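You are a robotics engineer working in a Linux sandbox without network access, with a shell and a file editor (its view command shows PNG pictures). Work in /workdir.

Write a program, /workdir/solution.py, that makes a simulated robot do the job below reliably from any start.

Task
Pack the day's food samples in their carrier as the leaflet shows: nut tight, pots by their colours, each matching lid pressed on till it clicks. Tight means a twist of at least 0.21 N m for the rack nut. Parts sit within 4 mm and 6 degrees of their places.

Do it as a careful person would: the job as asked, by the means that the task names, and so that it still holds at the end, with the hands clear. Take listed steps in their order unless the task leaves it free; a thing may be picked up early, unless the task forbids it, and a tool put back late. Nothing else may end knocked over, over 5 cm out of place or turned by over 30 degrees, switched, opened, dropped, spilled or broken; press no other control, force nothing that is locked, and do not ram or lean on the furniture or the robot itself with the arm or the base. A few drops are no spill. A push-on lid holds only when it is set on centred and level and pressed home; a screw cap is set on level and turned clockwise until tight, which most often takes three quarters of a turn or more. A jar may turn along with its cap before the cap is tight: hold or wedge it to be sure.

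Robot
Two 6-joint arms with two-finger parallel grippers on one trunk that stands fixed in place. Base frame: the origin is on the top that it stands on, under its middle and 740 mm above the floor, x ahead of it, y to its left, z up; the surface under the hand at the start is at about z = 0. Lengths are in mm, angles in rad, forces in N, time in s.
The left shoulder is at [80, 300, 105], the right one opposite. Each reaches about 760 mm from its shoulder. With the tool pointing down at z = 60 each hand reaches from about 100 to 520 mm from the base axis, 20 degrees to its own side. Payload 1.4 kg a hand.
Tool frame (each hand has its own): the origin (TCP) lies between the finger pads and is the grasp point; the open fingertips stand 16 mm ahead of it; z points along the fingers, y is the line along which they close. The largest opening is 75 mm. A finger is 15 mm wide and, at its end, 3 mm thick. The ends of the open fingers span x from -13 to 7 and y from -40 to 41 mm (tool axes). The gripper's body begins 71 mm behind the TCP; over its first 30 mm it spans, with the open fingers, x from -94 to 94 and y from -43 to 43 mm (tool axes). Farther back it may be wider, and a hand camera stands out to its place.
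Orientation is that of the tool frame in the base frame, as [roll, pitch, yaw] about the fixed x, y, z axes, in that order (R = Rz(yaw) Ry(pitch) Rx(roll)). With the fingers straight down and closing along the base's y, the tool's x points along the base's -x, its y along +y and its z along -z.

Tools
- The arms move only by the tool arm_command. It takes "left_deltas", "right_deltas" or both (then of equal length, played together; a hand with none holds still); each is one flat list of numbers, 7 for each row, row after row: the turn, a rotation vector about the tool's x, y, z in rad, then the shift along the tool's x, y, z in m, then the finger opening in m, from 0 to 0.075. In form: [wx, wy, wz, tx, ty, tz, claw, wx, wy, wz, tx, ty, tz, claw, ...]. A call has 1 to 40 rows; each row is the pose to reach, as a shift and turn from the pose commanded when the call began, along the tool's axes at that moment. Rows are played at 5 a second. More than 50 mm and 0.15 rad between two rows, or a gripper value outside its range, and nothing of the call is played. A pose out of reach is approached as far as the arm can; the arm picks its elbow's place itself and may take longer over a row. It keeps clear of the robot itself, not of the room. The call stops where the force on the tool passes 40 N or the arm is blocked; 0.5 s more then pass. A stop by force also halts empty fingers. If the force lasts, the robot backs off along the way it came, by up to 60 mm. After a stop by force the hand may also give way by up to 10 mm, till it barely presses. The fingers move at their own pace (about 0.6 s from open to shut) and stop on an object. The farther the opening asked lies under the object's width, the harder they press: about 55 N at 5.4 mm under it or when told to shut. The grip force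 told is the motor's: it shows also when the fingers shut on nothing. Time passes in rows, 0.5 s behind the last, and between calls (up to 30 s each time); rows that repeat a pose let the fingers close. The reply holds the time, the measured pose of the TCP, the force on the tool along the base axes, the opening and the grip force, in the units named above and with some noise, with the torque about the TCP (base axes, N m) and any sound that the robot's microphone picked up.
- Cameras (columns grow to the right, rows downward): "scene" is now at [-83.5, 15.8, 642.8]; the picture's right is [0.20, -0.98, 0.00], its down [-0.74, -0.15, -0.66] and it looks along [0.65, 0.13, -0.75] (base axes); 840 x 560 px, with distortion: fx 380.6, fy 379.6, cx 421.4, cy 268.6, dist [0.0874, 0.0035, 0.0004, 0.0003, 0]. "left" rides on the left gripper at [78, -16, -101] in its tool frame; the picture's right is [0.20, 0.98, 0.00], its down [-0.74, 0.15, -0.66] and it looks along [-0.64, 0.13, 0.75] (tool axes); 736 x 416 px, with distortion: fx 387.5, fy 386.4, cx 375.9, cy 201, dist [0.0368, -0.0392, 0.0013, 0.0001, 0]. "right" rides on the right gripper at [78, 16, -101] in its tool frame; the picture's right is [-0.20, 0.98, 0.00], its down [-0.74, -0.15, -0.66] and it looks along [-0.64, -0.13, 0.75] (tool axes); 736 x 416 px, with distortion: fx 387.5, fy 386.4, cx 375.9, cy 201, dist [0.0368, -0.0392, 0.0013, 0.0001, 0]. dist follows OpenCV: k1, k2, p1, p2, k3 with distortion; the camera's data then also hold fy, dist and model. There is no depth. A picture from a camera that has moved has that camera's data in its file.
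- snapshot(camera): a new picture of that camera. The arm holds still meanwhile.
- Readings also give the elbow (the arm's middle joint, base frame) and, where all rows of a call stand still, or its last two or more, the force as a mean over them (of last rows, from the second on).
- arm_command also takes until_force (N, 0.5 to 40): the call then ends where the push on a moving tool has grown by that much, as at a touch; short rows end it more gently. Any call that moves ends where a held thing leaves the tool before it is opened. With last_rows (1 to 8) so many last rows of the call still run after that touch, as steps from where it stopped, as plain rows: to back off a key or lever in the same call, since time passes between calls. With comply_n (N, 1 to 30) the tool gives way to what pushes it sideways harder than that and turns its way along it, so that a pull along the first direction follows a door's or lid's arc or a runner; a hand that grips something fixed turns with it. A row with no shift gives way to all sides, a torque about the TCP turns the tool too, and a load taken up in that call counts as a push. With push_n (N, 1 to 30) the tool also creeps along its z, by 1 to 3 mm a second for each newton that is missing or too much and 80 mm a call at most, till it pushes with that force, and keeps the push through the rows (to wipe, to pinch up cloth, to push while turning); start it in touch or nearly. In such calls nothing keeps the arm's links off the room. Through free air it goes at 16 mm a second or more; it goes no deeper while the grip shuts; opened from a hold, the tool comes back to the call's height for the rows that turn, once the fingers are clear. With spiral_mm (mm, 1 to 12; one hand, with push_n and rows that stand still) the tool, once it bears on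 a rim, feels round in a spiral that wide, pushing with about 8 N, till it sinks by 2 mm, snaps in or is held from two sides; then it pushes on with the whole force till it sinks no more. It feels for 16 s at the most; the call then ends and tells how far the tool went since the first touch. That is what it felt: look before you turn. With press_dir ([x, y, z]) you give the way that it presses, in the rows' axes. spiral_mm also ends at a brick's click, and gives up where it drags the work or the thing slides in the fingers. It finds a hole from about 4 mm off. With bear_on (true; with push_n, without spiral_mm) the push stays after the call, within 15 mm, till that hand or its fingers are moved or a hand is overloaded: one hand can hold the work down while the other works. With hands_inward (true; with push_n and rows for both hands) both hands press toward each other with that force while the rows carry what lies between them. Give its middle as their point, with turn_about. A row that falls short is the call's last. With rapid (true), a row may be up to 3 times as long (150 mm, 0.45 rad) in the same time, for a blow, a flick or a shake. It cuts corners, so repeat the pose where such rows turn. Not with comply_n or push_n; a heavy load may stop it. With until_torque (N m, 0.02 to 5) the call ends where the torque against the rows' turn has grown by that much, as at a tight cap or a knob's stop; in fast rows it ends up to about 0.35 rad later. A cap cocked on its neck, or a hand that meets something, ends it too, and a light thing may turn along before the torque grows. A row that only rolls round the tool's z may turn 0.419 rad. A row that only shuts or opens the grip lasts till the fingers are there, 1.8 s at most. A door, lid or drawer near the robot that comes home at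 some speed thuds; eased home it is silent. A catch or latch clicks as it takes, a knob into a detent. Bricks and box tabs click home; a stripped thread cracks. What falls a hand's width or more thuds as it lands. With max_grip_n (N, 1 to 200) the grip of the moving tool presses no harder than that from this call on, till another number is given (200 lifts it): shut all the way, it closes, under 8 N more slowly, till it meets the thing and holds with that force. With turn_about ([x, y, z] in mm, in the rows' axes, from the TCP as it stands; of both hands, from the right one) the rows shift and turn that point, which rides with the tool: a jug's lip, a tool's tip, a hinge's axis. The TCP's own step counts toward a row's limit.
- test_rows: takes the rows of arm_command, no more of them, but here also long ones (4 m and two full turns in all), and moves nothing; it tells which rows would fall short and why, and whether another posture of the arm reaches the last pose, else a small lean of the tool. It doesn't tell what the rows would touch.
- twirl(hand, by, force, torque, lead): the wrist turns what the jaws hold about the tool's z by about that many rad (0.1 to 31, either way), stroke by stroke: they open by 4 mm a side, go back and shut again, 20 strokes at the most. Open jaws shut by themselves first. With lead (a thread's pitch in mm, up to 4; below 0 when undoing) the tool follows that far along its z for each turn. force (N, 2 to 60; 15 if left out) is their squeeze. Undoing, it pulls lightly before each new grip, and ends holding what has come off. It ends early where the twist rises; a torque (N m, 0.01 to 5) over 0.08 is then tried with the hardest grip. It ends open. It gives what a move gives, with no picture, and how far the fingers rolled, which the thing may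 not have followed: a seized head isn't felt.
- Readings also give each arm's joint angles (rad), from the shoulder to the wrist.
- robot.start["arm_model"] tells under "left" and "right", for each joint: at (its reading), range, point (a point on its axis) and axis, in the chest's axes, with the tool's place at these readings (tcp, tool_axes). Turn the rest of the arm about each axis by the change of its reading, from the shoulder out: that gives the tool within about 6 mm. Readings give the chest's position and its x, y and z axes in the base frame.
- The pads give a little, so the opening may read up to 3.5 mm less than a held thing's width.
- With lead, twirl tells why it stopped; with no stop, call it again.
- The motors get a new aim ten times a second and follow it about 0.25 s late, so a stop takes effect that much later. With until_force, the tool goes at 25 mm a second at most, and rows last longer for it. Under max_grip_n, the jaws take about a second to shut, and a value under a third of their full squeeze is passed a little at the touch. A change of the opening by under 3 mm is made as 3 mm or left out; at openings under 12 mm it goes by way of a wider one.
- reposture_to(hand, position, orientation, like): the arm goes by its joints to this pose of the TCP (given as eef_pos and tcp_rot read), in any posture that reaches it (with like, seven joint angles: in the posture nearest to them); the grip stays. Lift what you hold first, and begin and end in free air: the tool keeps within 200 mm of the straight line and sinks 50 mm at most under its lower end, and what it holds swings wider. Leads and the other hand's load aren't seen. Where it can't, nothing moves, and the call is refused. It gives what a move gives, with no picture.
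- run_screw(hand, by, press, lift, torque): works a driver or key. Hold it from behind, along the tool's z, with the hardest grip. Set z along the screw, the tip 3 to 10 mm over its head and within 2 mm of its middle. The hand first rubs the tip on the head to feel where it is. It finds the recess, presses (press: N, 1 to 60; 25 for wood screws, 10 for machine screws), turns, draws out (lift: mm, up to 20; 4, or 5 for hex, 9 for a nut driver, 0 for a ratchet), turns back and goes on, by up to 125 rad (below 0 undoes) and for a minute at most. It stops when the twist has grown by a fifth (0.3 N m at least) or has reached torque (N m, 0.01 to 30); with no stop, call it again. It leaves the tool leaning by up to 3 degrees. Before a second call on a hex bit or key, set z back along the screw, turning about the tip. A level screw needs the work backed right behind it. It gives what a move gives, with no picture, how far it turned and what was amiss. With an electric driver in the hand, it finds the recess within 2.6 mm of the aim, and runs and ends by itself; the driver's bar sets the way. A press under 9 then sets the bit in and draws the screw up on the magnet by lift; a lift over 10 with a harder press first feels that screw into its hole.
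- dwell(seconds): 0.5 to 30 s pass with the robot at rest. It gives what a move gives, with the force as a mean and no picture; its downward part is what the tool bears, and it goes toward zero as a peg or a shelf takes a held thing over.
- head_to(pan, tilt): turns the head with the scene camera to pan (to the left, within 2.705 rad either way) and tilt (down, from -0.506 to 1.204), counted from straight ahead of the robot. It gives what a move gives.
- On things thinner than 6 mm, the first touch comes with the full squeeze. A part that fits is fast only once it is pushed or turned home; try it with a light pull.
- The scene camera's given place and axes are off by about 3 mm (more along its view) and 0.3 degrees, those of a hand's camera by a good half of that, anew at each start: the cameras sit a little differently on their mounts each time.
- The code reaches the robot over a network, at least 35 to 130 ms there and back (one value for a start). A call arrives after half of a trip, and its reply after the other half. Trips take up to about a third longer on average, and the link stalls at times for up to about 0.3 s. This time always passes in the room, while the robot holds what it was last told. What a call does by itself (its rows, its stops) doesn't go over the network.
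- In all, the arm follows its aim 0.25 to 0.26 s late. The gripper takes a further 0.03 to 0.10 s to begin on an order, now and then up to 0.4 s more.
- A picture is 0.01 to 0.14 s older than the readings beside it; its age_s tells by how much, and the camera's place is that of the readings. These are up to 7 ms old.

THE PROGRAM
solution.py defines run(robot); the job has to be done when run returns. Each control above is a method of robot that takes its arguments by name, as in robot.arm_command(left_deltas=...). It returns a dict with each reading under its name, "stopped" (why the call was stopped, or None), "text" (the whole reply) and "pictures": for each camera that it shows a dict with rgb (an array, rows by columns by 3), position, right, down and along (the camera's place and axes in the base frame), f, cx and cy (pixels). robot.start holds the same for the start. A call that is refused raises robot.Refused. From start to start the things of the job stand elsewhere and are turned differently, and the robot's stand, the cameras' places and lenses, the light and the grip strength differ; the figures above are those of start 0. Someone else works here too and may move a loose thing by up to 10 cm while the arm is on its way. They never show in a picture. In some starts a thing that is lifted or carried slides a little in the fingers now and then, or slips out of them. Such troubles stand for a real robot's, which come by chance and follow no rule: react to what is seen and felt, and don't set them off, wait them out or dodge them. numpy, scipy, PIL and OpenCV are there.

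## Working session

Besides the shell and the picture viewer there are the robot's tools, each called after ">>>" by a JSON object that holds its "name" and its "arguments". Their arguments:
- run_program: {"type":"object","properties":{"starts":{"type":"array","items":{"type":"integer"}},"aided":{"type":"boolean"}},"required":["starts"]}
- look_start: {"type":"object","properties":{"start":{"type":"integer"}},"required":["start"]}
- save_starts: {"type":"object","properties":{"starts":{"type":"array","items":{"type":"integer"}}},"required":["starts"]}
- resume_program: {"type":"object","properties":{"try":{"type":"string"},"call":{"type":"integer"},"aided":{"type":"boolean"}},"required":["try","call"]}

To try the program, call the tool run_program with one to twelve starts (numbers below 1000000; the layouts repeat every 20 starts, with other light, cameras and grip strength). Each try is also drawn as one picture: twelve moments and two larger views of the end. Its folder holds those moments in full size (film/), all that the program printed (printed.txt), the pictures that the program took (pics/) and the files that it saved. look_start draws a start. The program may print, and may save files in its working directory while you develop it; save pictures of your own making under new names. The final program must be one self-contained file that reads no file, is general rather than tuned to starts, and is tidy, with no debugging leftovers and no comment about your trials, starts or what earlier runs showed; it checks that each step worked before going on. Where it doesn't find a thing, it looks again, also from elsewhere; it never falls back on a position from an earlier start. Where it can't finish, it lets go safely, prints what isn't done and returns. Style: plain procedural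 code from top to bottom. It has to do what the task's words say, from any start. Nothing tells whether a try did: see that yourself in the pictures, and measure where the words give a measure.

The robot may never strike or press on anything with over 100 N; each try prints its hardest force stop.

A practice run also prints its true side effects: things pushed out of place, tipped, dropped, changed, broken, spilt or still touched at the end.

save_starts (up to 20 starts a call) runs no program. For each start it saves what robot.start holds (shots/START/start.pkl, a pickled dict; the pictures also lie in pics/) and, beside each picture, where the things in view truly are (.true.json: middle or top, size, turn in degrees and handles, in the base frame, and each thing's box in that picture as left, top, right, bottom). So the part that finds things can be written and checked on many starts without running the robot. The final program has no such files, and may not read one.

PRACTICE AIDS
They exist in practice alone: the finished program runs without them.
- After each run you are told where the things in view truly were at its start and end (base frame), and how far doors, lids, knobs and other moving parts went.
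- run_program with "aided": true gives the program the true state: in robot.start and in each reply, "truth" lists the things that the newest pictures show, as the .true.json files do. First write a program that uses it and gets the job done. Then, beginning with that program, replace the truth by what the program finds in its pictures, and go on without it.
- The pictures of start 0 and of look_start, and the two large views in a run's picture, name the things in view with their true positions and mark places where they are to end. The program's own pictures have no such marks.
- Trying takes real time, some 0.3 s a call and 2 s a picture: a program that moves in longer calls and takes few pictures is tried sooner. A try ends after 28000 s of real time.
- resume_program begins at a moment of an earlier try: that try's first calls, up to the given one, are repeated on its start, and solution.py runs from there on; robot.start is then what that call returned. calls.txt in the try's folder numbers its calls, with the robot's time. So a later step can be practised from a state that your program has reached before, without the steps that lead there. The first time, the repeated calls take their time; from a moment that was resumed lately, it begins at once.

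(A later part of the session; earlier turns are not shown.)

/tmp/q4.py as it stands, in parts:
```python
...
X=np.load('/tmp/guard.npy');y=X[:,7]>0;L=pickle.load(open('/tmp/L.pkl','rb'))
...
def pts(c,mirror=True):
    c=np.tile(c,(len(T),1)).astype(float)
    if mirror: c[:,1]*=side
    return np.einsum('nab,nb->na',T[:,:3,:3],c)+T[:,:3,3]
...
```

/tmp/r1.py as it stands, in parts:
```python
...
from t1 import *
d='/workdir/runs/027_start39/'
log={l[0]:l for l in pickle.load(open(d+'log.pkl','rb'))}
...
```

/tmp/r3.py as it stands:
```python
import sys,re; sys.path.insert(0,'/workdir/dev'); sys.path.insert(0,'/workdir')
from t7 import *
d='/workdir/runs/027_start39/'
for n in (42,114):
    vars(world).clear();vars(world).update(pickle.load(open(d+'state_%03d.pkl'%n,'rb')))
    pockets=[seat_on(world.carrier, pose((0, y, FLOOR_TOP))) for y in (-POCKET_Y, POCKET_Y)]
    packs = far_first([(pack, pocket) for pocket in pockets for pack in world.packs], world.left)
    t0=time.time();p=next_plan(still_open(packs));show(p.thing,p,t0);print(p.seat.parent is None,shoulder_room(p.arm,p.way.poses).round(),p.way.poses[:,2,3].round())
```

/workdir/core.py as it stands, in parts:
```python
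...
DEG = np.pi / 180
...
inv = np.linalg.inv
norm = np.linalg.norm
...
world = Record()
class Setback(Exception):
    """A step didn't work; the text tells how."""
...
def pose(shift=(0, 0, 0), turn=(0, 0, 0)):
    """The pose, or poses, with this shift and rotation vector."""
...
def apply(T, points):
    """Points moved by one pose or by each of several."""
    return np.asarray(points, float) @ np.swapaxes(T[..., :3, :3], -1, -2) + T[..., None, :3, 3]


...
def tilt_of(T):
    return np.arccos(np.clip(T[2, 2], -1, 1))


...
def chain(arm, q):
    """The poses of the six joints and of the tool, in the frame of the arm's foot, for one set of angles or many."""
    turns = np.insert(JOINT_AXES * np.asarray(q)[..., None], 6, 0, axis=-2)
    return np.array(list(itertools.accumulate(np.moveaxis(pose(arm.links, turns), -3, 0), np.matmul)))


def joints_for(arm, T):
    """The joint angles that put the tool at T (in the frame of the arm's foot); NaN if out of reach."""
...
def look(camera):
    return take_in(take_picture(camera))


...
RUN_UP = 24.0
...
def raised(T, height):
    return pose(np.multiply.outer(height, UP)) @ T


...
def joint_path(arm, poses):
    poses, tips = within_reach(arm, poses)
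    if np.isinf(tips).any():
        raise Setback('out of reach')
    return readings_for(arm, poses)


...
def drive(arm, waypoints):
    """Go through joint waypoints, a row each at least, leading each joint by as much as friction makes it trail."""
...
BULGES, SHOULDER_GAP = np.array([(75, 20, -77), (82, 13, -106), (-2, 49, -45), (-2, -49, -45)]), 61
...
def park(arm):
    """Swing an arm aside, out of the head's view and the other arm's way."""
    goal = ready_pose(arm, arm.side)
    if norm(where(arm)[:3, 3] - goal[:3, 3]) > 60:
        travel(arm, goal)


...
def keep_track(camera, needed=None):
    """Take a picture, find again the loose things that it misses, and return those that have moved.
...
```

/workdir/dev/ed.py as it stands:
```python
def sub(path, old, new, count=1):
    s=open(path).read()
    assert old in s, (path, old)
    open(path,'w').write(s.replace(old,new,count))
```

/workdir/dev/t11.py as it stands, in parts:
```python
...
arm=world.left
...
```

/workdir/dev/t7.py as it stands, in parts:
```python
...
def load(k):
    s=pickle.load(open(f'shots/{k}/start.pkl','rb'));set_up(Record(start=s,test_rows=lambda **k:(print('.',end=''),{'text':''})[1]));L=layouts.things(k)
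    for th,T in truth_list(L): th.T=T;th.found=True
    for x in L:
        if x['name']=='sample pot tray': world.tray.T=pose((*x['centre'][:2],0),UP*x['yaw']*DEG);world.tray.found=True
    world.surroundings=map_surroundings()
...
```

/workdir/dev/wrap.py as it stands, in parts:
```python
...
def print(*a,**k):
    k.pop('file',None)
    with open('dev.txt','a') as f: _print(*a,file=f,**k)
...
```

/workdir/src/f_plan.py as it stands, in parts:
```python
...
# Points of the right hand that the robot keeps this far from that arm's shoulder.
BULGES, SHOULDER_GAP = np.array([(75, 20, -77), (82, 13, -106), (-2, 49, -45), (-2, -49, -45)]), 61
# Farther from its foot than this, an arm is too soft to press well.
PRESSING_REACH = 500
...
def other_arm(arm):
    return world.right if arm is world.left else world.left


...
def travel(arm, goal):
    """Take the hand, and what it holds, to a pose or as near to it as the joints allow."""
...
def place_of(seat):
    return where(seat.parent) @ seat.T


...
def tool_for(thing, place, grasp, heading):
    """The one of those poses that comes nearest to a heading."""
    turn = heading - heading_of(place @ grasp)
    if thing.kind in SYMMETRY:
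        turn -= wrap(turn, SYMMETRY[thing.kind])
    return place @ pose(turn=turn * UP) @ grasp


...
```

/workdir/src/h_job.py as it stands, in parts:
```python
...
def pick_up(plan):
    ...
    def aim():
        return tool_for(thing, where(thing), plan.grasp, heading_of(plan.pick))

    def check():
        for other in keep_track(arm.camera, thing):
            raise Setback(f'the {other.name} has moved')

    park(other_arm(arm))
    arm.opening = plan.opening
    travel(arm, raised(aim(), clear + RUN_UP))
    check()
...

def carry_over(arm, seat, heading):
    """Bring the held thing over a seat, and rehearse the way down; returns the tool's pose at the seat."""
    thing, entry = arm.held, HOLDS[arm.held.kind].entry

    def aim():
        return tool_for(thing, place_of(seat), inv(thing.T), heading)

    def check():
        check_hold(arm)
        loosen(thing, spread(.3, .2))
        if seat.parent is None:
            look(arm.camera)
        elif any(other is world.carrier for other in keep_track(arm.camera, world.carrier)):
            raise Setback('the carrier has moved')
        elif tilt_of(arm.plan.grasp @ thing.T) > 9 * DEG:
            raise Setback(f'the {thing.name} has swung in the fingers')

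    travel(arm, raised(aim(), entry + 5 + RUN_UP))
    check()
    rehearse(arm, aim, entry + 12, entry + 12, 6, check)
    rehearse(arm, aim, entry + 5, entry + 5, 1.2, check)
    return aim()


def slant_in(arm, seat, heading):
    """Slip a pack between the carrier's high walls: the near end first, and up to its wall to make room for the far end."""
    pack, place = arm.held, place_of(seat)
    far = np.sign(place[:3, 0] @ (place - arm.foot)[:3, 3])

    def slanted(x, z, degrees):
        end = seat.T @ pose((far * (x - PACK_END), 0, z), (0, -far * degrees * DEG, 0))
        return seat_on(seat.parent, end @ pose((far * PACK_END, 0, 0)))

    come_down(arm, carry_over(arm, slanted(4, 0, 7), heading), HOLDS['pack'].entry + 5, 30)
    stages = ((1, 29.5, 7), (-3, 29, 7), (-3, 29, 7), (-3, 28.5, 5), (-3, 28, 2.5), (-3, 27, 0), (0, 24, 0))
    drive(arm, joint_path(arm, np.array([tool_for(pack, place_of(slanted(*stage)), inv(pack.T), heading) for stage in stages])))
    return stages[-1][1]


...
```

```bash
cd /workdir && sed -e 's/027_start39/028_start39/' -e 's/k!=n-1/k<n-2/' /tmp/r1.py > /tmp/r1b.py && python3 /tmp/r1b.py; grep -n -B6 -A1 "would meet" runs/028_start39/dev.txt | cut -c1-330; sed -n '/PLAN rack/,$p' runs/028_start15/dev.txt | grep -v == | cut -c1-160 | tail -28
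```

```text
60 7 fail row 1 tcp [148. 225. 184.] z end 173.0 q [ 1.01 -0.    1.34  1.61  0.03 -0.03] gaps [154. 163. 218. 213.] min 154.0 err [-0.3 -0.1 -0.2 -2.3 -1.8  2.8]
93 37 fail row 30 tcp [ 120. -115.   80.] z end 82.0 q [ 0.01 -0.53  2.3   1.44  0.48 -1.57] gaps [147. 152. 117.  47.] min 20.1 err [-0.2 -0.4 -0.4 -2.2 -2.   2.9]
[[-3.02 -1.54 -0.21 -1.3  -1.54 -2.06]
 [ 2.58  2.06  2.81  1.78  1.54  2.06]]
52-== checkpoint 54 find t=179 cpu 52
53-  look 58 scene: carrier 0.94/1.0 0.0,0.0 | rack 0.87/1.0 0.0,0.0 | cp2 0.80/1.0 0.0,0.0 | rlid 1.00/1.0 0.0,0.0 | blid 1.00/1.0 0.0,0.0 | glid 0.98/0.9 0.0,0.0 | ylid 0.94/0.8 0.0,0.0 | rpot 0.92/1.0 0.0,0.0 | bpot 0.69/1.0 0.0,0.0 | gpot 0.85/1.0 0.0,0.0 | ypot 0.89/0.8 0.0,0.0 | nut 0.97/1.0 0.0,0.0 | ptray 0.81/0.8 0.0,0.
54-  look search scene cold pack 1 True ['0.98/0.9', '0.57/0.9', '0.36/1.0']
55-    cold pack 1: true [265.0, 126.0] z[17.0, 49.0] yaw -129.0 tilt 5 est [280.8 131.8   4.7] yaw 52.0
56-== checkpoint 58 plan t=194 cpu 114
57-PLAN cold pack 2 left open 68 lean  0 shift -18 z25 pick r120 h 127 put r179 h -71 cost 7.3 tip 0 top 92 RELAY
58:   [60 arm_command t=233] None | left hand out of reach, approached as far as the arm can: row 1 (row 1: the arm would meet the robot's body; short by 9.0 mm and 0.017 rad)
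59-the arm fell short
--
86-  lower_in left 0.6 off [ 0.6 -0.9  0.6]
87-  look 91 left: carrier 0.92/0.4 0.7,0.1 | rack 0.96/0.5 0.1,0.0 | cp1 1.00/0.6 1.2,0.3
88-  placed [-0.4  1.6 -0.5] tilt 0.4 SITS cold pack 1: true [269.0, -66.0] z[10.0, 32.0] yaw -160.0 tilt 0
89-  look 92 scene: carrier 0.93/0.8 0.0,0.0 | rack 1.00/0.3 0.0,0.0 | cp1 0.88/0.6 0.0,0.0 | cp2 0.79/0.6 0.0,0.0 | rlid 1.00/1.0 0.0,0.0 | blid 1.00/1.0 0.0,0.0 | glid 0.98/0.9 0.0,0.0 | ylid 0.98/0.8 0.0,0.0 | rpot 0.96/1.0 0.0,0.0 | bpot 0.78/1.0 0.0,0.0 | gpot 0.81/1.0 0.0,0.0 | ypot 0.91/0.8 0.0,0.0 | nut 0.97/1.0 0.0,0.0 
90-== checkpoint 92 plan t=338 cpu 194
91-PLAN cold pack 2 left open 68 lean -25 shift -32 z26 pick r129 h 132 put r175 h -75 cost 9.0 tip 6 top 92 RELAY
92:   [93 arm_command t=357] None | left hand out of reach, approached as far as the arm can: row 30 (row 30: the arm would meet the robot's body; short by 7.0 mm and 0.017 rad)
93-the arm fell short
    rehearse at 40: track [0.6 0.1 1.9] miss [0.6 0.5 1.9] rot [-0.3  0.   0.1] trim [-2. -3.  4. -4. -2.  1.]
  look 104 left: rack 0.82/0.7 0.6,0.1
    rehearse at 0: track [-1.1 -2.2  0.1] miss [-1.5 -2.1 -0.2] rot [-0.2 -0.1  0.1] trim [ 3.  4. -6.  1. -3.  7.]
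  look 106 left: rack 0.81/0.7 0.1,0.0
    rehearse at 0: track [1.4 0.6 0.7] miss [1.4 0.5 0.8] rot [0.1 0.2 0.1] trim [ 2. -2.  4. -6. -2.  6.]
  gripped 20.5
  look 109 left: rack 0.87/0.6 0.5,0.8 | ylid 0.94/0.5 0.9,0.1 | rpot 0.78/0.3 0.2,0.0 | bpot 0.81/1.0 0.2,0.1 | gpot 0.84/0.4 0.1,0.1 | ypot 0.79/0.9 0.1,0.0 |
  look 111 left: rack 0.84/0.6 0.1,0.1 | ylid 1.00/1.0 0.7,0.0 | bpot 0.79/1.0 0.1,0.0 | gpot 0.94/0.4 0.0,0.0 | ypot 0.75/0.9 0.0,0.0 | ptray 0.96/0.3 0.2,0.0
    rehearse at 67: track [-0.1  1.4 -9.9] miss [-0.   1.9 -9.7] rot [1.  1.1 0. ] trim [ -1. -22.  -0.  -6.  -0.   3.]
  look 113 left: rack 0.86/0.6 0.0,0.0 | ylid 0.98/1.0 0.1,0.0 | bpot 0.78/1.0 0.0,0.0 | gpot 0.92/0.5 0.0,0.0 | ypot 0.77/0.9 0.0,0.0 | ptray 1.00/0.3 0.1,0.0
    rehearse at 60: track [ 0.  -0.7 -1.5] miss [-0.  -0.6 -1.3] rot [-0.1 -0.1 -0.2] trim [  0. -18. -13.   5.  -0.   2.]
  lower_in left 54.7 off [-1.7  2.1 54.7]
JIGGLE rack 2
  lower_in left 55.0 off [-1.1 -1.1 55. ]
JIGGLE rack 4
  lower_in left 54.8 off [ 1.4 -0.9 54.8]
STUCK rack
    rack: true [383.0, 19.0] z[102.0, 149.0] yaw -179.0 tilt 2 est [382.2  22.7 104.8] yaw 1.7
  look 120 left: rack 0.85/0.6 0.0,0.1 | ylid 1.00/0.3 1.0,0.1 | rpot 0.76/0.5 0.1,0.0 | bpot 0.76/0.8 0.1,0.0 | gpot 0.77/0.6 0.0,0.0 | ypot 0.77/0.9 0.0,0.0
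  look 122 left: rack 0.85/0.6 0.0,0.0 | ylid 1.00/0.8 0.4,0.1 | rpot 0.78/0.3 0.3,0.1 | bpot 0.80/1.0 0.1,0.0 | gpot 0.93/0.6 0.1,0.1 | ypot 0.75/0.9 0.1,0.0 |
    rehearse at 67: track [-0.1  2.   0.3] miss [0.  2.2 0.5] rot [0.1 0.2 0.2] trim [ -2. -21.  -5.  -2.  -1.   2.]
  look 124 left: rack 0.88/0.6 0.0,0.0 | ylid 0.98/0.9 0.2,0.0 | bpot 0.80/1.0 0.0,0.0 | gpot 0.95/0.5 0.1,0.0 | ypot 0.77/0.9 0.0,0.0 | ptray 1.00/0.3 0.1,0.0
    rehearse at 60: track [-0.4 -0.6  1.8] miss [-0.5 -0.5  1.8] rot [-0.2 -0.2 -0.1] trim [ -2. -15.  -7.  -1.  -3.   1.]
  lower_in left 1.0 off [ 0.3 -0.   1. ]
  look 133 left: rack 0.94/0.5 1.2,0.2 | rlid 0.98/1.0 0.4,0.0 | blid 0.98/1.0 0.3,0.1 | glid 1.00/0.6 0.1,0.0 | ylid 0.98/1.0 0.1,0.0 | bpot 0.79/1.0 0.1,0.0 |
  placed [ 0.1 -0.5  0.4] tilt 0.1 SITS rack: true [381.0, 19.0] z[50.0, 91.0] yaw -178.0 tilt 0
The carrier is packed.
END calls 135 t 373.5 cpu 68
```

```bash
cd /workdir && cat dev/x12.py | head -50; cat > /tmp/r5.py <<'E'
exec(open('/tmp/q4.py').read().split('def model')[0])
f=lambda p:np.sqrt((p[:,0]-20)**2+p[:,1]**2+np.maximum(p[:,2]-105,0)**2)
d=np.array([f(pts(b)) for b in BULGES]).min(0)-61
print([(t,int(np.sum((d>=t)&y)),int(np.sum((d<t)&~y))) for t in(0,4,8,12,20)])
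print(X[:,2:6].min(0),X[:,2:6].max(0))
for x,g in list(zip(X[(d>8)&y],d[(d>8)&y]))[:30]: print(x[[0,2,3,4,5]].round(),x[8:].round(2),round(g))
E
python3 /tmp/r5.py
```

```text
def run(robot):
    import re
    robot=_Proxy(robot);set_up(robot)
    for arm in world.arms:
        take_command(arm, joints_for(arm, inv(arm.foot) @ ready_pose(arm, 0.0)))
        drive(arm, [arm.command + (arm.side, 0, 0, 0, 0, 0)])
    rng=np.random.default_rng(1);out=[]
    try:
      for it in range(520):
        arm=world.arms[it%2];d=-arm.side*rng.uniform(-45,55)*DEG;op=rng.uniform(35,70)
        h0=rng.uniform(-90,90);qs=[joints_for(arm,inv(arm.foot)@ready_pose(arm,d))];S=[]
        while len(S)<10:
            r=rng.uniform(80,190);z=rng.choice([rng.uniform(5,70),rng.uniform(5,170)]);h=h0+rng.uniform(-25,25);lean=rng.uniform(-25,35)
            T=tool_pose(r*spoke(d)+z*UP,d+h*DEG,lean*DEG);O=pose(110*spoke(d))@T
            q,qo=joints_for(arm,T),joints_for(arm,O)
            if min(slack(arm,q),slack(arm,qo))<.03:
                h0=h0*.98;continue
            qs+=[qo,q];S.append((q,r,z,h,lean,d))
        try: t=robot.test_rows(**rows_for(arm,qs,op))['text']
        except robot.Refused as e: print('refused',e);continue
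        m=re.search(r'short: row ([0-9, ]+)',t);bad=[int(x) for x in m.group(1).replace(',',' ').split()] if m else []
        out.append((arm.name,op,S,bad,t))
    except Exception: _err()
    _pk.dump(out,open('guard.pkl','wb'))
[(0, 102, 86), (4, 60, 221), (8, 36, 390), (12, 25, 555), (20, 10, 871)]
[  80.     5.  -111.7  -25. ] [190.  169.3 112.3  35. ]
[  1. 132.  68. 111.  -1.] [-0.5 -0.6  2.2  1.5  0.  -1.6] 10
[  0. 141.  15. -83.  31.] [ 1.  -0.4  2.4  1.3  0.5  1.8] 11
[  0.  97.  77.  30. -16.] [ 0.9 -0.2  2.1  1.6  0.1 -0.3] 10
[  0.  90. 118. -41. -11.] [-0.2 -0.4  2.   1.7 -0.1  0.4] 21
[   0.  138.   22. -107.  -20.] [-1.4 -0.3  2.4  1.2 -0.3  1.1] 11
[  0.  93.  77.   8. -20.] [ 0.7 -0.2  2.   1.6  0.  -0.1] 15
[  1.  99.  68.  34. -13.] [ 0.9 -0.3  2.1  1.5  0.1 -0.3] 15
[  0.  89. 119.   3.   6.] [-0.6 -0.7  2.   1.7 -0.  -0. ] 25
[  1. 141.   6.  38.  24.] [-0.5 -0.7  2.5  1.  -0.3 -0.7] 23
[  1.  96. 106.  46. -18.] [ 0.7 -0.3  2.   1.7  0.1 -0.4] 18
[  0. 101. 126.  67.  10.] [ 0.4 -0.7  2.   1.7 -0.2 -1.1] 13
[  0. 119.  11. -62. -22.] [-1.2 -0.   2.2  1.3 -0.2  0.6] 12
[  0. 112.   6. -51. -22.] [-1.  -0.   2.2  1.2 -0.2  0.4] 15
[  1.  88.  90.  -3. -12.] [ 0.8 -0.3  2.1  1.6 -0.   0. ] 16
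[  1.  89.  97. -41. -11.] [-0.3 -0.4  2.1  1.7 -0.1  0.4] 8
[  1. 119.  28. -55. -16.] [-1.3 -0.2  2.2  1.3 -0.1  0.5] 9
[  0. 174.   6. -26.  27.] [ 0.7 -0.6  2.5  0.8  0.2  0.5] 21
[  1.  84. 133. -40.   9.] [-0.6 -0.7  2.   1.7  0.1  0.6] 24
[  1.  81. 127.  38.   1.] [ 0.9 -0.6  2.   1.7 -0.  -0.5] 21
[  1.  98. 129. -69.   4.] [ 0.2 -0.6  2.   1.7  0.1  0.9] 16
[  1. 159.  23.  32.  34.] [-0.9 -0.8  2.5  1.  -0.4 -0.7] 22
[  0. 123.  22. -59. -10.] [-1.1 -0.3  2.3  1.3 -0.1  0.7] 10
[  1.  84. 120.  48.  -2.] [ 0.8 -0.6  2.   1.7  0.  -0.5] 13
[  1. 172.  20.  28.  31.] [-0.9 -0.7  2.5  0.9 -0.3 -0.6] 21
[  0. 105.  42. -41. -13.] [-1.  -0.2  2.2  1.4 -0.1  0.4] 13
[  0. 129.  40.  60.  -4.] [ 1.2 -0.4  2.2  1.3  0.1 -0.8] 12
[  1. 148.   5.  34.  35.] [-0.5 -0.8  2.6  1.  -0.5 -0.8] 21
[  0. 143.  15. -31.  34.] [ 0.6 -0.9  2.6  1.   0.4  0.7] 13
[  0.  87.  51. -28. -24.] [-0.7 -0.1  2.1  1.5 -0.1  0.2] 15
[  0.  98. 123. -65.   9.] [ 0.1 -0.7  2.   1.7  0.1  1. ] 10
```

```bash
cd /workdir && cat > /tmp/r6.py <<'E'
exec(open('/tmp/q4.py').read().split('def model')[0])
f=lambda p:np.sqrt((p[:,0]-20)**2+p[:,1]**2+np.maximum(p[:,2]-105,0)**2)
def rep(B):
    d=np.array([f(pts(b)) for b in B]).min(0)-61
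    return [(t,int(np.sum((d>=t)&y)),int(np.sum((d<t)&~y))) for t in(0,4,8,12,20)]
B0=list(map(tuple,BULGES));print(rep(B0))
for x in (-44,-65,-86):
  for z in (-45,-70): print(x,z,rep(B0+[(x,49,z),(x,-49,z)]))
for b in [(10,0,-20),(20,0,-45),(30,0,-80),(20,30,-45),(20,-30,-45),(100,10,-100),(90,10,-70)]: print(b,rep(B0+[b]))
E
python3 /tmp/r6.py; cat > /tmp/r7.py <<'E'
import sys,re; sys.path.insert(0,'/workdir/dev'); sys.path.insert(0,'/workdir')
from t1 import *
d='/workdir/runs/028_start39/'
log={l[0]:l for l in pickle.load(open(d+'log.pkl','rb'))}
for k,calls,r in((58,(59,60),1),(92,(93,),30)):
    vars(world).clear();vars(world).update(pickle.load(open(d+'state_%03d.pkl'%k,'rb')));arm=world.left;c=arm.command
    for n in calls:
        rows=np.array(log[n][2]['left_deltas']).reshape(-1,7);T=chain(arm,c)[6]@pose(rows[:,3:6]*1e3,rows[:,:3]);q=joints_for(arm,T);c=q[-1]
    links=chain(arm,q[r-1]);B=np.vstack([BULGES,[(x,y,z) for x in(-44,-86) for y in(49,-49) for z in(-45,-70)]])
    g=apply(links[6],B*(1,-arm.side,1))-links[1][:3,3]
    print(q[r-1],links[6][:3,3],(np.hypot(norm(g[:,:2],axis=-1),np.maximum(g[:,2],0))-61).round())
E
python3 /tmp/r7.py
```

```text
[(0, 102, 86), (4, 60, 221), (8, 36, 390), (12, 25, 555), (20, 10, 871)]
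-44 -45 [(0, 98, 89), (4, 58, 225), (8, 34, 393), (12, 25, 557), (20, 10, 876)]
-44 -70 [(0, 99, 87), (4, 58, 223), (8, 34, 392), (12, 25, 556), (20, 10, 875)]
-65 -45 [(0, 99, 86), (4, 59, 222), (8, 35, 391), (12, 25, 556), (20, 10, 874)]
-65 -70 [(0, 100, 86), (4, 60, 222), (8, 35, 392), (12, 25, 556), (20, 10, 873)]
-86 -45 [(0, 102, 86), (4, 60, 221), (8, 35, 390), (12, 25, 555), (20, 10, 871)]
-86 -70 [(0, 102, 86), (4, 60, 221), (8, 36, 390), (12, 25, 555), (20, 10, 871)]
(10, 0, -20) [(0, 101, 91), (4, 59, 231), (8, 31, 403), (12, 18, 573), (20, 6, 896)]
(20, 0, -45) [(0, 97, 99), (4, 60, 233), (8, 33, 404), (12, 21, 566), (20, 9, 880)]
(30, 0, -80) [(0, 92, 102), (4, 55, 230), (8, 36, 394), (12, 24, 559), (20, 8, 872)]
(20, 30, -45) [(0, 96, 94), (4, 54, 229), (8, 33, 399), (12, 24, 562), (20, 8, 880)]
(20, -30, -45) [(0, 78, 177), (4, 48, 296), (8, 31, 471), (12, 18, 627), (20, 5, 934)]
(100, 10, -100) [(0, 94, 142), (4, 59, 278), (8, 36, 447), (12, 25, 617), (20, 8, 925)]
(90, 10, -70) [(0, 88, 216), (4, 53, 372), (8, 33, 533), (12, 21, 689), (20, 7, 998)]
[-0.27 -0.62  2.17  1.65  0.05 -1.89] [101.63 -79.88  86.13] [132. 145.  91.  26.  75.  83.  -6.  10.  71.  79. -18.   2.]
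[ 0.01 -0.53  2.3   1.44  0.48 -1.57] [ 119.8  -114.54   80.45] [147. 152. 117.  47.  99.  97.  15.  11.  89.  89.  -7.  -8.]
```

```bash
cd /workdir && cat > /tmp/e3.py <<'E'
import sys; sys.path.insert(0,'/workdir/dev')
from ed import sub
sub('/workdir/src/f_plan.py',"""BULGES, SHOULDER_GAP = np.array([(75, 20, -77), (82, 13, -106), (-2, 49, -45), (-2, -49, -45)]), 61
""","""BULGES = np.array([(75, 20, -77), (82, 13, -106), (20, 0, -45), (-2, 49, -45), (-2, -49, -45), (-78, 49, -52),
                   (-78, -49, -52)])
SHOULDER_GAP = 61
""")
f='/workdir/src/h_job.py'
sub(f,"""    stages = ((1, 29.5, 7), (-3, 29, 7), (-3, 29, 7), (-3, 28.5, 5), (-3, 28, 2.5), (-3, 27, 0), (0, 24, 0))
    drive(arm, joint_path(arm, np.array([tool_for(pack, place_of(slanted(*stage)), inv(pack.T), heading) for stage in stages])))
""","""    stages = [(0, 29.5, 7), (-4, 29, 7), *((-4, 25.5 + slant / 2, slant) for slant in range(7, -1, -1)), (-1, 23, 0)]
    poses = [tool_for(pack, place_of(slanted(*stage)), inv(pack.T), heading) for stage in stages]
    drive(arm, joint_path(arm, np.array(poses)))
""")
sub(f,"""def carry_over(arm, seat, heading):""",'''def watch_carrier(camera):
    """Take a picture; it is a setback if the carrier is no longer where it was."""
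    needed = None if camera is world.scene else world.carrier
    if any(thing is world.carrier for thing in keep_track(camera, needed)):
        raise Setback('the carrier has moved')


def carry_over(arm, seat, heading):''')
sub(f,"""        if seat.parent is None:
            look(arm.camera)
        elif any(other is world.carrier for other in keep_track(arm.camera, world.carrier)):
            raise Setback('the carrier has moved')
        elif tilt_of(arm.plan.grasp @ thing.T) > 9 * DEG:
            raise Setback(f'the {thing.name} has swung in the fingers')

    travel(arm, raised(aim(), entry + 5 + RUN_UP))
    check()
""","""        if seat.parent is None:
            look(arm.camera)
            return
        watch_carrier(arm.camera)
        if tilt_of(arm.plan.grasp @ thing.T) > 9 * DEG:
            raise Setback(f'the {thing.name} has swung in the fingers')

    travel(arm, raised(aim(), entry + 5 + RUN_UP))
    if thing is world.rack:  # it may hide the carrier from the hand's camera
        watch_carrier(world.scene)
    check()
""")
sub(f,"""    def check():
        if any(other is world.carrier for other in keep_track(arm.camera, world.carrier)):
            raise Setback('the carrier has moved')

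    park(other_arm(arm))
    arm.opening = hold.opening
""","""    def check():
        watch_carrier(arm.camera)

    park(other_arm(arm))
    arm.opening = hold.opening
""")
E
python3 /tmp/e3.py && dev/mk.sh dev/x0.py && python3 /tmp/r3.py | grep cold
```

```text
   cold pack 2  left  lean 10 shift 34 z26 pick r203 h -56 put r429 h  75 cost 3.5 tip 6 top 147  7.1s
   cold pack 1  left  lean -25 shift 28 z26 pick r125 h -49 put r197 h -58 cost 8.1 tip 0 top 75  16.3s
```

>>> {"name": "run_program", "arguments": {"starts": [34,35,36,37,38,59], "aided": true}}

```text
start 34: the program ran to its end; ended at 1140 s after 444 calls; force stops 0; side effects: none; picture: runs/029_start34/film.png
truly, at the start (base frame, mm): sample carrier middle [303.0, 17.0, 53.0], turned -97.0 degrees; cold pack middle [203.0, 270.0, 15.0], turned -90.0 degrees; cold pack middle [275.0, 270.0, 15.0], turned -90.0 degrees; pot rack middle [385.0, 270.0, 33.0], turned -90.0 degrees; lentil sample pot middle [334.0, -306.0, 37.0], turned -94.0 degrees; omelette sample pot middle [211.0, -216.0, 37.0], turned -94.0 degrees; salad sample pot middle [341.0, -226.0, 37.0], turned -94.0 degrees; custard sample pot middle [205.0, -295.0, 37.0], turned -94.0 degrees; rack nut middle [216.0, -151.0, 11.0], turned -94.0 degrees; red pot lid middle [279.0, -181.0, 10.0], turned -94.0 degrees; blue pot lid middle [436.0, -169.0, 10.0], turned -34.0 degrees; green pot lid middle [415.0, -267.0, 10.0], turned 177.0 degrees; yellow pot lid middle [272.0, -266.0, 10.0], turned -94.0 degrees; cold pack tray middle [315.0, 270.0, 6.0], turned -90.0 degrees; sample pot tray middle [315.0, -234.0, 5.0], turned -94.0 degrees; teal t-shirt middle [407.0, 509.0, 48.0], its own corners (two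 of the hem, then the upper outer ends) [[416.0, 415.0, 8.0], [389.0, 519.0, 6.0], [536.0, 428.0, 16.0], [348.0, 440.0, 5.0]], the middle of its top edge [440.0, 619.0, 9.0], 12% lying open
truly, at the end (base frame, mm): sample carrier middle [303.0, 17.0, 53.0], turned -97.0 degrees; cold pack middle [265.0, 19.0, 21.0], turned -97.0 degrees; cold pack middle [343.0, 10.0, 21.0], turned -96.0 degrees; pot rack middle [303.0, 17.0, 71.0], turned -97.0 degrees; lentil sample pot middle [349.0, 58.0, 65.0], turned -38.0 degrees; omelette sample pot middle [339.0, -34.0, 65.0], turned 176.0 degrees; salad sample pot middle [269.0, 66.0, 65.0], turned -24.0 degrees; custard sample pot middle [258.0, -24.0, 65.0], turned -11.0 degrees; rack nut middle [303.0, 17.0, 98.0], turned -130.0 degrees; red pot lid middle [349.0, 58.0, 97.0], turned -76.0 degrees; blue pot lid middle [339.0, -34.0, 97.0], turned 2.0 degrees; green pot lid middle [269.0, 66.0, 97.0], turned -134.0 degrees; yellow pot lid middle [258.0, -24.0, 97.0], turned -32.0 degrees; red napkin middle [273.0, -495.0, 25.0], its own corners [[220.0, -403.0, 6.0], [220.0, -548.0, 7.0], [300.0, -587.0, 49.0], [334.0, -407.0, 6.0]], 35% lying open; cane basket middle [245.0, -478.0, 20.0], turned -90.0 degrees; teal t-shirt middle [407.0, 509.0, 48.0], its own corners (two of the hem, then the upper outer ends) [[416.0, 415.0, 8.0], [389.0, 519.0, 6.0], [536.0, 428.0, 16.0], [348.0, 440.0, 5.0]], the middle of its top edge [440.0, 619.0, 9.0], 12% lying open

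start 35: the program ran to its end; ended at 1190 s after 462 calls; force stops 0; side effects: none; picture: runs/029_start35/film.png
truly, at the start (base frame, mm): sample carrier middle [381.0, 19.0, 53.0], turned -178.0 degrees; cold pack middle [231.0, 268.0, 15.0], turned -88.0 degrees; cold pack middle [303.0, 270.0, 15.0], turned -88.0 degrees; pot rack middle [413.0, 275.0, 33.0], turned -88.0 degrees; lentil sample pot middle [382.0, -288.0, 37.0], turned -85.0 degrees; omelette sample pot middle [245.0, -219.0, 37.0], turned -85.0 degrees; salad sample pot middle [375.0, -208.0, 37.0], turned -85.0 degrees; custard sample pot middle [252.0, -299.0, 37.0], turned -85.0 degrees; rack nut middle [240.0, -154.0, 11.0], turned -85.0 degrees; red pot lid middle [307.0, -174.0, 10.0], turned -85.0 degrees; blue pot lid middle [440.0, -152.0, 10.0], turned -85.0 degrees; green pot lid middle [452.0, -281.0, 10.0], turned -85.0 degrees; yellow pot lid middle [314.0, -258.0, 10.0], turned -85.0 degrees; cold pack tray middle [343.0, 272.0, 6.0], turned -88.0 degrees; sample pot tray middle [351.0, -220.0, 5.0], turned -85.0 degrees; teal t-shirt middle [457.0, 509.0, 48.0], its own corners (two of the hem, then the upper outer ends) [[466.0, 415.0, 8.0], [439.0, 519.0, 6.0], [586.0, 428.0, 16.0], [398.0, 440.0, 5.0]], the middle of its top edge [490.0, 619.0, 9.0], 12% lying open
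truly, at the end (base frame, mm): sample carrier middle [381.0, 19.0, 53.0], turned -178.0 degrees; pot rack middle [382.0, 19.0, 71.0], turned -178.0 degrees; lentil sample pot middle [428.0, -19.0, 65.0], turned -90.0 degrees; omelette sample pot middle [336.0, -23.0, 65.0], turned -64.0 degrees; salad sample pot middle [426.0, 61.0, 65.0], turned -59.0 degrees; custard sample pot middle [335.0, 57.0, 65.0], turned 2.0 degrees; rack nut middle [381.0, 19.0, 98.0], turned -141.0 degrees; red pot lid middle [428.0, -19.0, 97.0], turned -60.0 degrees; blue pot lid middle [336.0, -23.0, 97.0], turned -40.0 degrees; green pot lid middle [426.0, 61.0, 97.0], turned -100.0 degrees; yellow pot lid middle [335.0, 57.0, 97.0], turned -32.0 degrees; red napkin middle [323.0, -495.0, 25.0], its own corners [[270.0, -403.0, 6.0], [270.0, -548.0, 7.0], [350.0, -587.0, 49.0], [384.0, -407.0, 6.0]], 35% lying open; cane basket middle [295.0, -478.0, 20.0], turned -90.0 degrees; teal t-shirt middle [457.0, 509.0, 48.0], its own corners (two of the hem, then the upper outer ends) [[466.0, 415.0, 8.0], [439.0, 519.0, 6.0], [586.0, 428.0, 16.0], [398.0, 440.0, 5.0]], the middle of its top edge [490.0, 619.0, 9.0], 12% lying open; laundry basket middle [480.0, 517.0, 43.0], turned -90.0 degrees; cold pack tray middle [343.0, 272.0, 6.0], turned -88.0 degrees

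start 36: the program ran to its end; ended at 1066 s after 420 calls; force stops 0; side effects: none; picture: runs/029_start36/film.png
truly, at the start (base frame, mm): sample carrier middle [233.0, 27.0, 53.0], turned -95.0 degrees; cold pack middle [203.0, 270.0, 15.0], turned -90.0 degrees; cold pack middle [275.0, 270.0, 15.0], turned -90.0 degrees; pot rack middle [385.0, 270.0, 33.0], turned -90.0 degrees; lentil sample pot middle [340.0, -300.0, 37.0], turned -90.0 degrees; omelette sample pot middle [210.0, -220.0, 37.0], turned -90.0 degrees; salad sample pot middle [340.0, -220.0, 37.0], turned -90.0 degrees; custard sample pot middle [210.0, -300.0, 37.0], turned -90.0 degrees; rack nut middle [210.0, -155.0, 11.0], turned -90.0 degrees; red pot lid middle [275.0, -180.0, 10.0], turned -90.0 degrees; blue pot lid middle [432.0, -174.0, 10.0], turned -54.0 degrees; green pot lid middle [410.0, -300.0, 10.0], turned -90.0 degrees; yellow pot lid middle [275.0, -265.0, 10.0], turned -90.0 degrees; cold pack tray middle [315.0, 270.0, 6.0], turned -90.0 degrees; sample pot tray middle [315.0, -230.0, 5.0], turned -90.0 degrees; teal t-shirt middle [407.0, 509.0, 48.0], its own corners (two of the hem, then the upper outer ends) [[416.0, 415.0, 8.0], [389.0, 519.0, 6.0], [536.0, 428.0, 16.0], [348.0, 440.0, 5.0]], the middle of its top edge [440.0, 619.0, 9.0], 12% lying open
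truly, at the end (base frame, mm): sample carrier middle [233.0, 27.0, 53.0], turned -96.0 degrees; cold pack middle [193.0, 30.0, 21.0], turned -95.0 degrees; cold pack middle [272.0, 23.0, 21.0], turned -96.0 degrees; pot rack middle [233.0, 26.0, 71.0], turned -96.0 degrees; lentil sample pot middle [277.0, 68.0, 65.0], turned -28.0 degrees; omelette sample pot middle [269.0, -23.0, 65.0], turned -153.0 degrees; salad sample pot middle [198.0, 75.0, 65.0], turned -24.0 degrees; custard sample pot middle [189.0, -17.0, 65.0], turned -25.0 degrees; rack nut middle [233.0, 27.0, 98.0], turned -115.0 degrees; red pot lid middle [277.0, 68.0, 97.0], turned -63.0 degrees; blue pot lid middle [269.0, -23.0, 97.0], turned 21.0 degrees; green pot lid middle [198.0, 75.0, 97.0], turned 52.0 degrees; yellow pot lid middle [189.0, -17.0, 97.0], turned 20.0 degrees; red napkin middle [273.0, -495.0, 25.0], its own corners [[220.0, -403.0, 6.0], [220.0, -548.0, 7.0], [300.0, -587.0, 49.0], [334.0, -407.0, 6.0]], 35% lying open; cane basket middle [245.0, -478.0, 20.0], turned -90.0 degrees; teal t-shirt middle [407.0, 509.0, 48.0], its own corners (two of the hem, then the upper outer ends) [[416.0, 415.0, 8.0], [389.0, 519.0, 6.0], [536.0, 428.0, 16.0], [348.0, 440.0, 5.0]], the middle of its top edge [440.0, 619.0, 9.0], 12% lying open

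start 37: the program ran to its end; ended at 1078 s after 435 calls; force stops 0; side effects: none; picture: runs/029_start37/film.png
truly, at the start (base frame, mm): sample carrier middle [263.0, 18.0, 53.0], turned -91.0 degrees; cold pack middle [184.0, 268.0, 15.0], turned -94.0 degrees; cold pack middle [256.0, 263.0, 15.0], turned -94.0 degrees; pot rack middle [366.0, 255.0, 33.0], turned -94.0 degrees; lentil sample pot middle [334.0, -299.0, 37.0], turned -89.0 degrees; omelette sample pot middle [202.0, -222.0, 37.0], turned -89.0 degrees; salad sample pot middle [332.0, -219.0, 37.0], turned -89.0 degrees; custard sample pot middle [204.0, -302.0, 37.0], turned -89.0 degrees; rack nut middle [201.0, -157.0, 11.0], turned -89.0 degrees; red pot lid middle [266.0, -180.0, 10.0], turned -89.0 degrees; blue pot lid middle [401.0, -167.0, 10.0], turned -89.0 degrees; green pot lid middle [423.0, -243.0, 10.0], turned -73.0 degrees; yellow pot lid middle [268.0, -265.0, 10.0], turned -89.0 degrees; cold pack tray middle [296.0, 260.0, 6.0], turned -94.0 degrees; sample pot tray middle [307.0, -229.0, 5.0], turned -89.0 degrees; teal t-shirt middle [407.0, 509.0, 48.0], its own corners (two of the hem, then the upper outer ends) [[416.0, 415.0, 8.0], [389.0, 519.0, 6.0], [536.0, 428.0, 16.0], [348.0, 440.0, 5.0]], the middle of its top edge [440.0, 619.0, 9.0], 12% lying open
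truly, at the end (base frame, mm): sample carrier middle [263.0, 18.0, 53.0], turned -91.0 degrees; cold pack middle [303.0, 17.0, 21.0], turned -91.0 degrees; cold pack middle [223.0, 19.0, 21.0], turned -91.0 degrees; pot rack middle [263.0, 19.0, 71.0], turned -91.0 degrees; lentil sample pot middle [304.0, 63.0, 65.0], turned -39.0 degrees; omelette sample pot middle [302.0, -28.0, 65.0], turned 17.0 degrees; salad sample pot middle [225.0, 64.0, 65.0], turned -19.0 degrees; custard sample pot middle [222.0, -27.0, 65.0], turned -12.0 degrees; rack nut middle [263.0, 18.0, 98.0], turned -124.0 degrees; red pot lid middle [304.0, 63.0, 97.0], turned -78.0 degrees; blue pot lid middle [302.0, -28.0, 97.0], turned -91.0 degrees; green pot lid middle [225.0, 64.0, 97.0], turned -3.0 degrees; yellow pot lid middle [222.0, -27.0, 97.0], turned -49.0 degrees; red napkin middle [273.0, -495.0, 25.0], its own corners [[220.0, -403.0, 6.0], [220.0, -548.0, 7.0], [300.0, -587.0, 49.0], [334.0, -407.0, 6.0]], 35% lying open; cane basket middle [245.0, -478.0, 20.0], turned -90.0 degrees; teal t-shirt middle [407.0, 509.0, 48.0], its own corners (two of the hem, then the upper outer ends) [[416.0, 415.0, 8.0], [389.0, 519.0, 6.0], [536.0, 428.0, 16.0], [348.0, 440.0, 5.0]], the middle of its top edge [440.0, 619.0, 9.0], 12% lying open

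start 38: the program ran to its end; ended at 1025 s after 415 calls; force stops 0; side effects: none; picture: runs/029_start38/film.png
truly, at the start (base frame, mm): sample carrier middle [269.0, 25.0, 53.0], turned -83.0 degrees; cold pack middle [203.0, 270.0, 15.0], turned -90.0 degrees; cold pack middle [275.0, 270.0, 15.0], turned -90.0 degrees; pot rack middle [385.0, 270.0, 33.0], turned -90.0 degrees; lentil sample pot middle [340.0, -300.0, 37.0], turned -90.0 degrees; omelette sample pot middle [210.0, -220.0, 37.0], turned -90.0 degrees; salad sample pot middle [340.0, -220.0, 37.0], turned -90.0 degrees; custard sample pot middle [210.0, -300.0, 37.0], turned -90.0 degrees; rack nut middle [198.0, -143.0, 11.0], turned -162.0 degrees; red pot lid middle [275.0, -180.0, 10.0], turned -90.0 degrees; blue pot lid middle [410.0, -170.0, 10.0], turned -90.0 degrees; green pot lid middle [424.0, -293.0, 10.0], turned 135.0 degrees; yellow pot lid middle [275.0, -265.0, 10.0], turned -90.0 degrees; cold pack tray middle [315.0, 270.0, 6.0], turned -90.0 degrees; sample pot tray middle [315.0, -230.0, 5.0], turned -90.0 degrees; teal t-shirt middle [407.0, 509.0, 48.0], its own corners (two of the hem, then the upper outer ends) [[416.0, 415.0, 8.0], [389.0, 519.0, 6.0], [536.0, 428.0, 16.0], [348.0, 440.0, 5.0]], the middle of its top edge [440.0, 619.0, 9.0], 12% lying open
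truly, at the end (base frame, mm): sample carrier middle [269.0, 25.0, 53.0], turned -83.0 degrees; cold pack middle [230.0, 19.0, 21.0], turned -83.0 degrees; cold pack middle [309.0, 29.0, 21.0], turned -82.0 degrees; pot rack middle [269.0, 24.0, 71.0], turned -83.0 degrees; lentil sample pot middle [304.0, 75.0, 65.0], turned -29.0 degrees; omelette sample pot middle [315.0, -15.0, 65.0], turned -105.0 degrees; salad sample pot middle [223.0, 64.0, 65.0], turned -4.0 degrees; custard sample pot middle [236.0, -26.0, 65.0], turned -8.0 degrees; rack nut middle [269.0, 25.0, 98.0], turned -168.0 degrees; red pot lid middle [304.0, 75.0, 97.0], turned -51.0 degrees; blue pot lid middle [315.0, -15.0, 97.0], turned -21.0 degrees; green pot lid middle [223.0, 64.0, 97.0], turned -155.0 degrees; yellow pot lid middle [236.0, -26.0, 97.0], turned -33.0 degrees; red napkin middle [273.0, -495.0, 25.0], its own corners [[220.0, -403.0, 6.0], [220.0, -548.0, 7.0], [300.0, -587.0, 49.0], [334.0, -407.0, 6.0]], 35% lying open; cane basket middle [245.0, -478.0, 20.0], turned -90.0 degrees; teal t-shirt middle [407.0, 509.0, 48.0], its own corners (two of the hem, then the upper outer ends) [[416.0, 415.0, 8.0], [389.0, 519.0, 6.0], [536.0, 428.0, 16.0], [348.0, 440.0, 5.0]], the middle of its top edge [440.0, 619.0, 9.0], 12% lying open

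start 59: the program ran to its end; ended at 1133 s after 437 calls; force stops 0; side effects: none; picture: runs/029_start59/film.png
truly, at the start (base frame, mm): sample carrier middle [255.0, -27.0, 53.0], turned -160.0 degrees; cold pack middle [153.0, 244.0, 15.0], turned -90.0 degrees; cold pack middle [225.0, 220.0, 15.0], turned -90.0 degrees; pot rack middle [335.0, 220.0, 33.0], turned -90.0 degrees; lentil sample pot middle [290.0, -350.0, 37.0], turned -90.0 degrees; omelette sample pot middle [160.0, -270.0, 37.0], turned -90.0 degrees; salad sample pot middle [290.0, -270.0, 37.0], turned -90.0 degrees; custard sample pot middle [160.0, -350.0, 37.0], turned -90.0 degrees; rack nut middle [160.0, -205.0, 11.0], turned -90.0 degrees; red pot lid middle [225.0, -230.0, 10.0], turned -90.0 degrees; blue pot lid middle [360.0, -220.0, 10.0], turned -90.0 degrees; green pot lid middle [360.0, -350.0, 10.0], turned -90.0 degrees; yellow pot lid middle [225.0, -315.0, 10.0], turned -90.0 degrees; sample pot tray middle [265.0, -280.0, 5.0], turned -90.0 degrees; teal t-shirt middle [357.0, 459.0, 48.0], its own corners (two of the hem, then the upper outer ends) [[366.0, 365.0, 8.0], [339.0, 469.0, 6.0], [486.0, 378.0, 16.0], [298.0, 390.0, 5.0]], the middle of its top edge [390.0, 569.0, 9.0], 12% lying open; cold pack tray middle [265.0, 220.0, 6.0], turned -90.0 degrees
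truly, at the end (base frame, mm): sample carrier middle [255.0, -27.0, 53.0], turned -160.0 degrees; cold pack middle [239.0, 10.0, 21.0], turned 20.0 degrees; cold pack middle [269.0, -64.0, 21.0], turned 20.0 degrees; pot rack middle [254.0, -27.0, 71.0], turned -160.0 degrees; lentil sample pot middle [312.0, -49.0, 65.0], turned -60.0 degrees; omelette sample pot middle [225.0, -81.0, 65.0], turned -145.0 degrees; salad sample pot middle [284.0, 27.0, 65.0], turned -51.0 degrees; custard sample pot middle [198.0, -5.0, 65.0], turned 131.0 degrees; rack nut middle [255.0, -27.0, 98.0], turned -163.0 degrees; red pot lid middle [312.0, -49.0, 97.0], turned -35.0 degrees; blue pot lid middle [225.0, -81.0, 97.0], turned -123.0 degrees; green pot lid middle [284.0, 27.0, 97.0], turned 73.0 degrees; yellow pot lid middle [198.0, -5.0, 97.0], turned -10.0 degrees; red napkin middle [223.0, -545.0, 25.0], its own corners [[170.0, -453.0, 6.0], [170.0, -598.0, 7.0], [250.0, -637.0, 49.0], [284.0, -457.0, 6.0]], 35% lying open; cane basket middle [195.0, -528.0, 20.0], turned -90.0 degrees; teal t-shirt middle [357.0, 459.0, 48.0], its own corners (two of the hem, then the upper outer ends) [[366.0, 365.0, 8.0], [339.0, 469.0, 6.0], [486.0, 378.0, 16.0], [298.0, 390.0, 5.0]], the middle of its top edge [390.0, 569.0, 9.0], 12% lying open
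```

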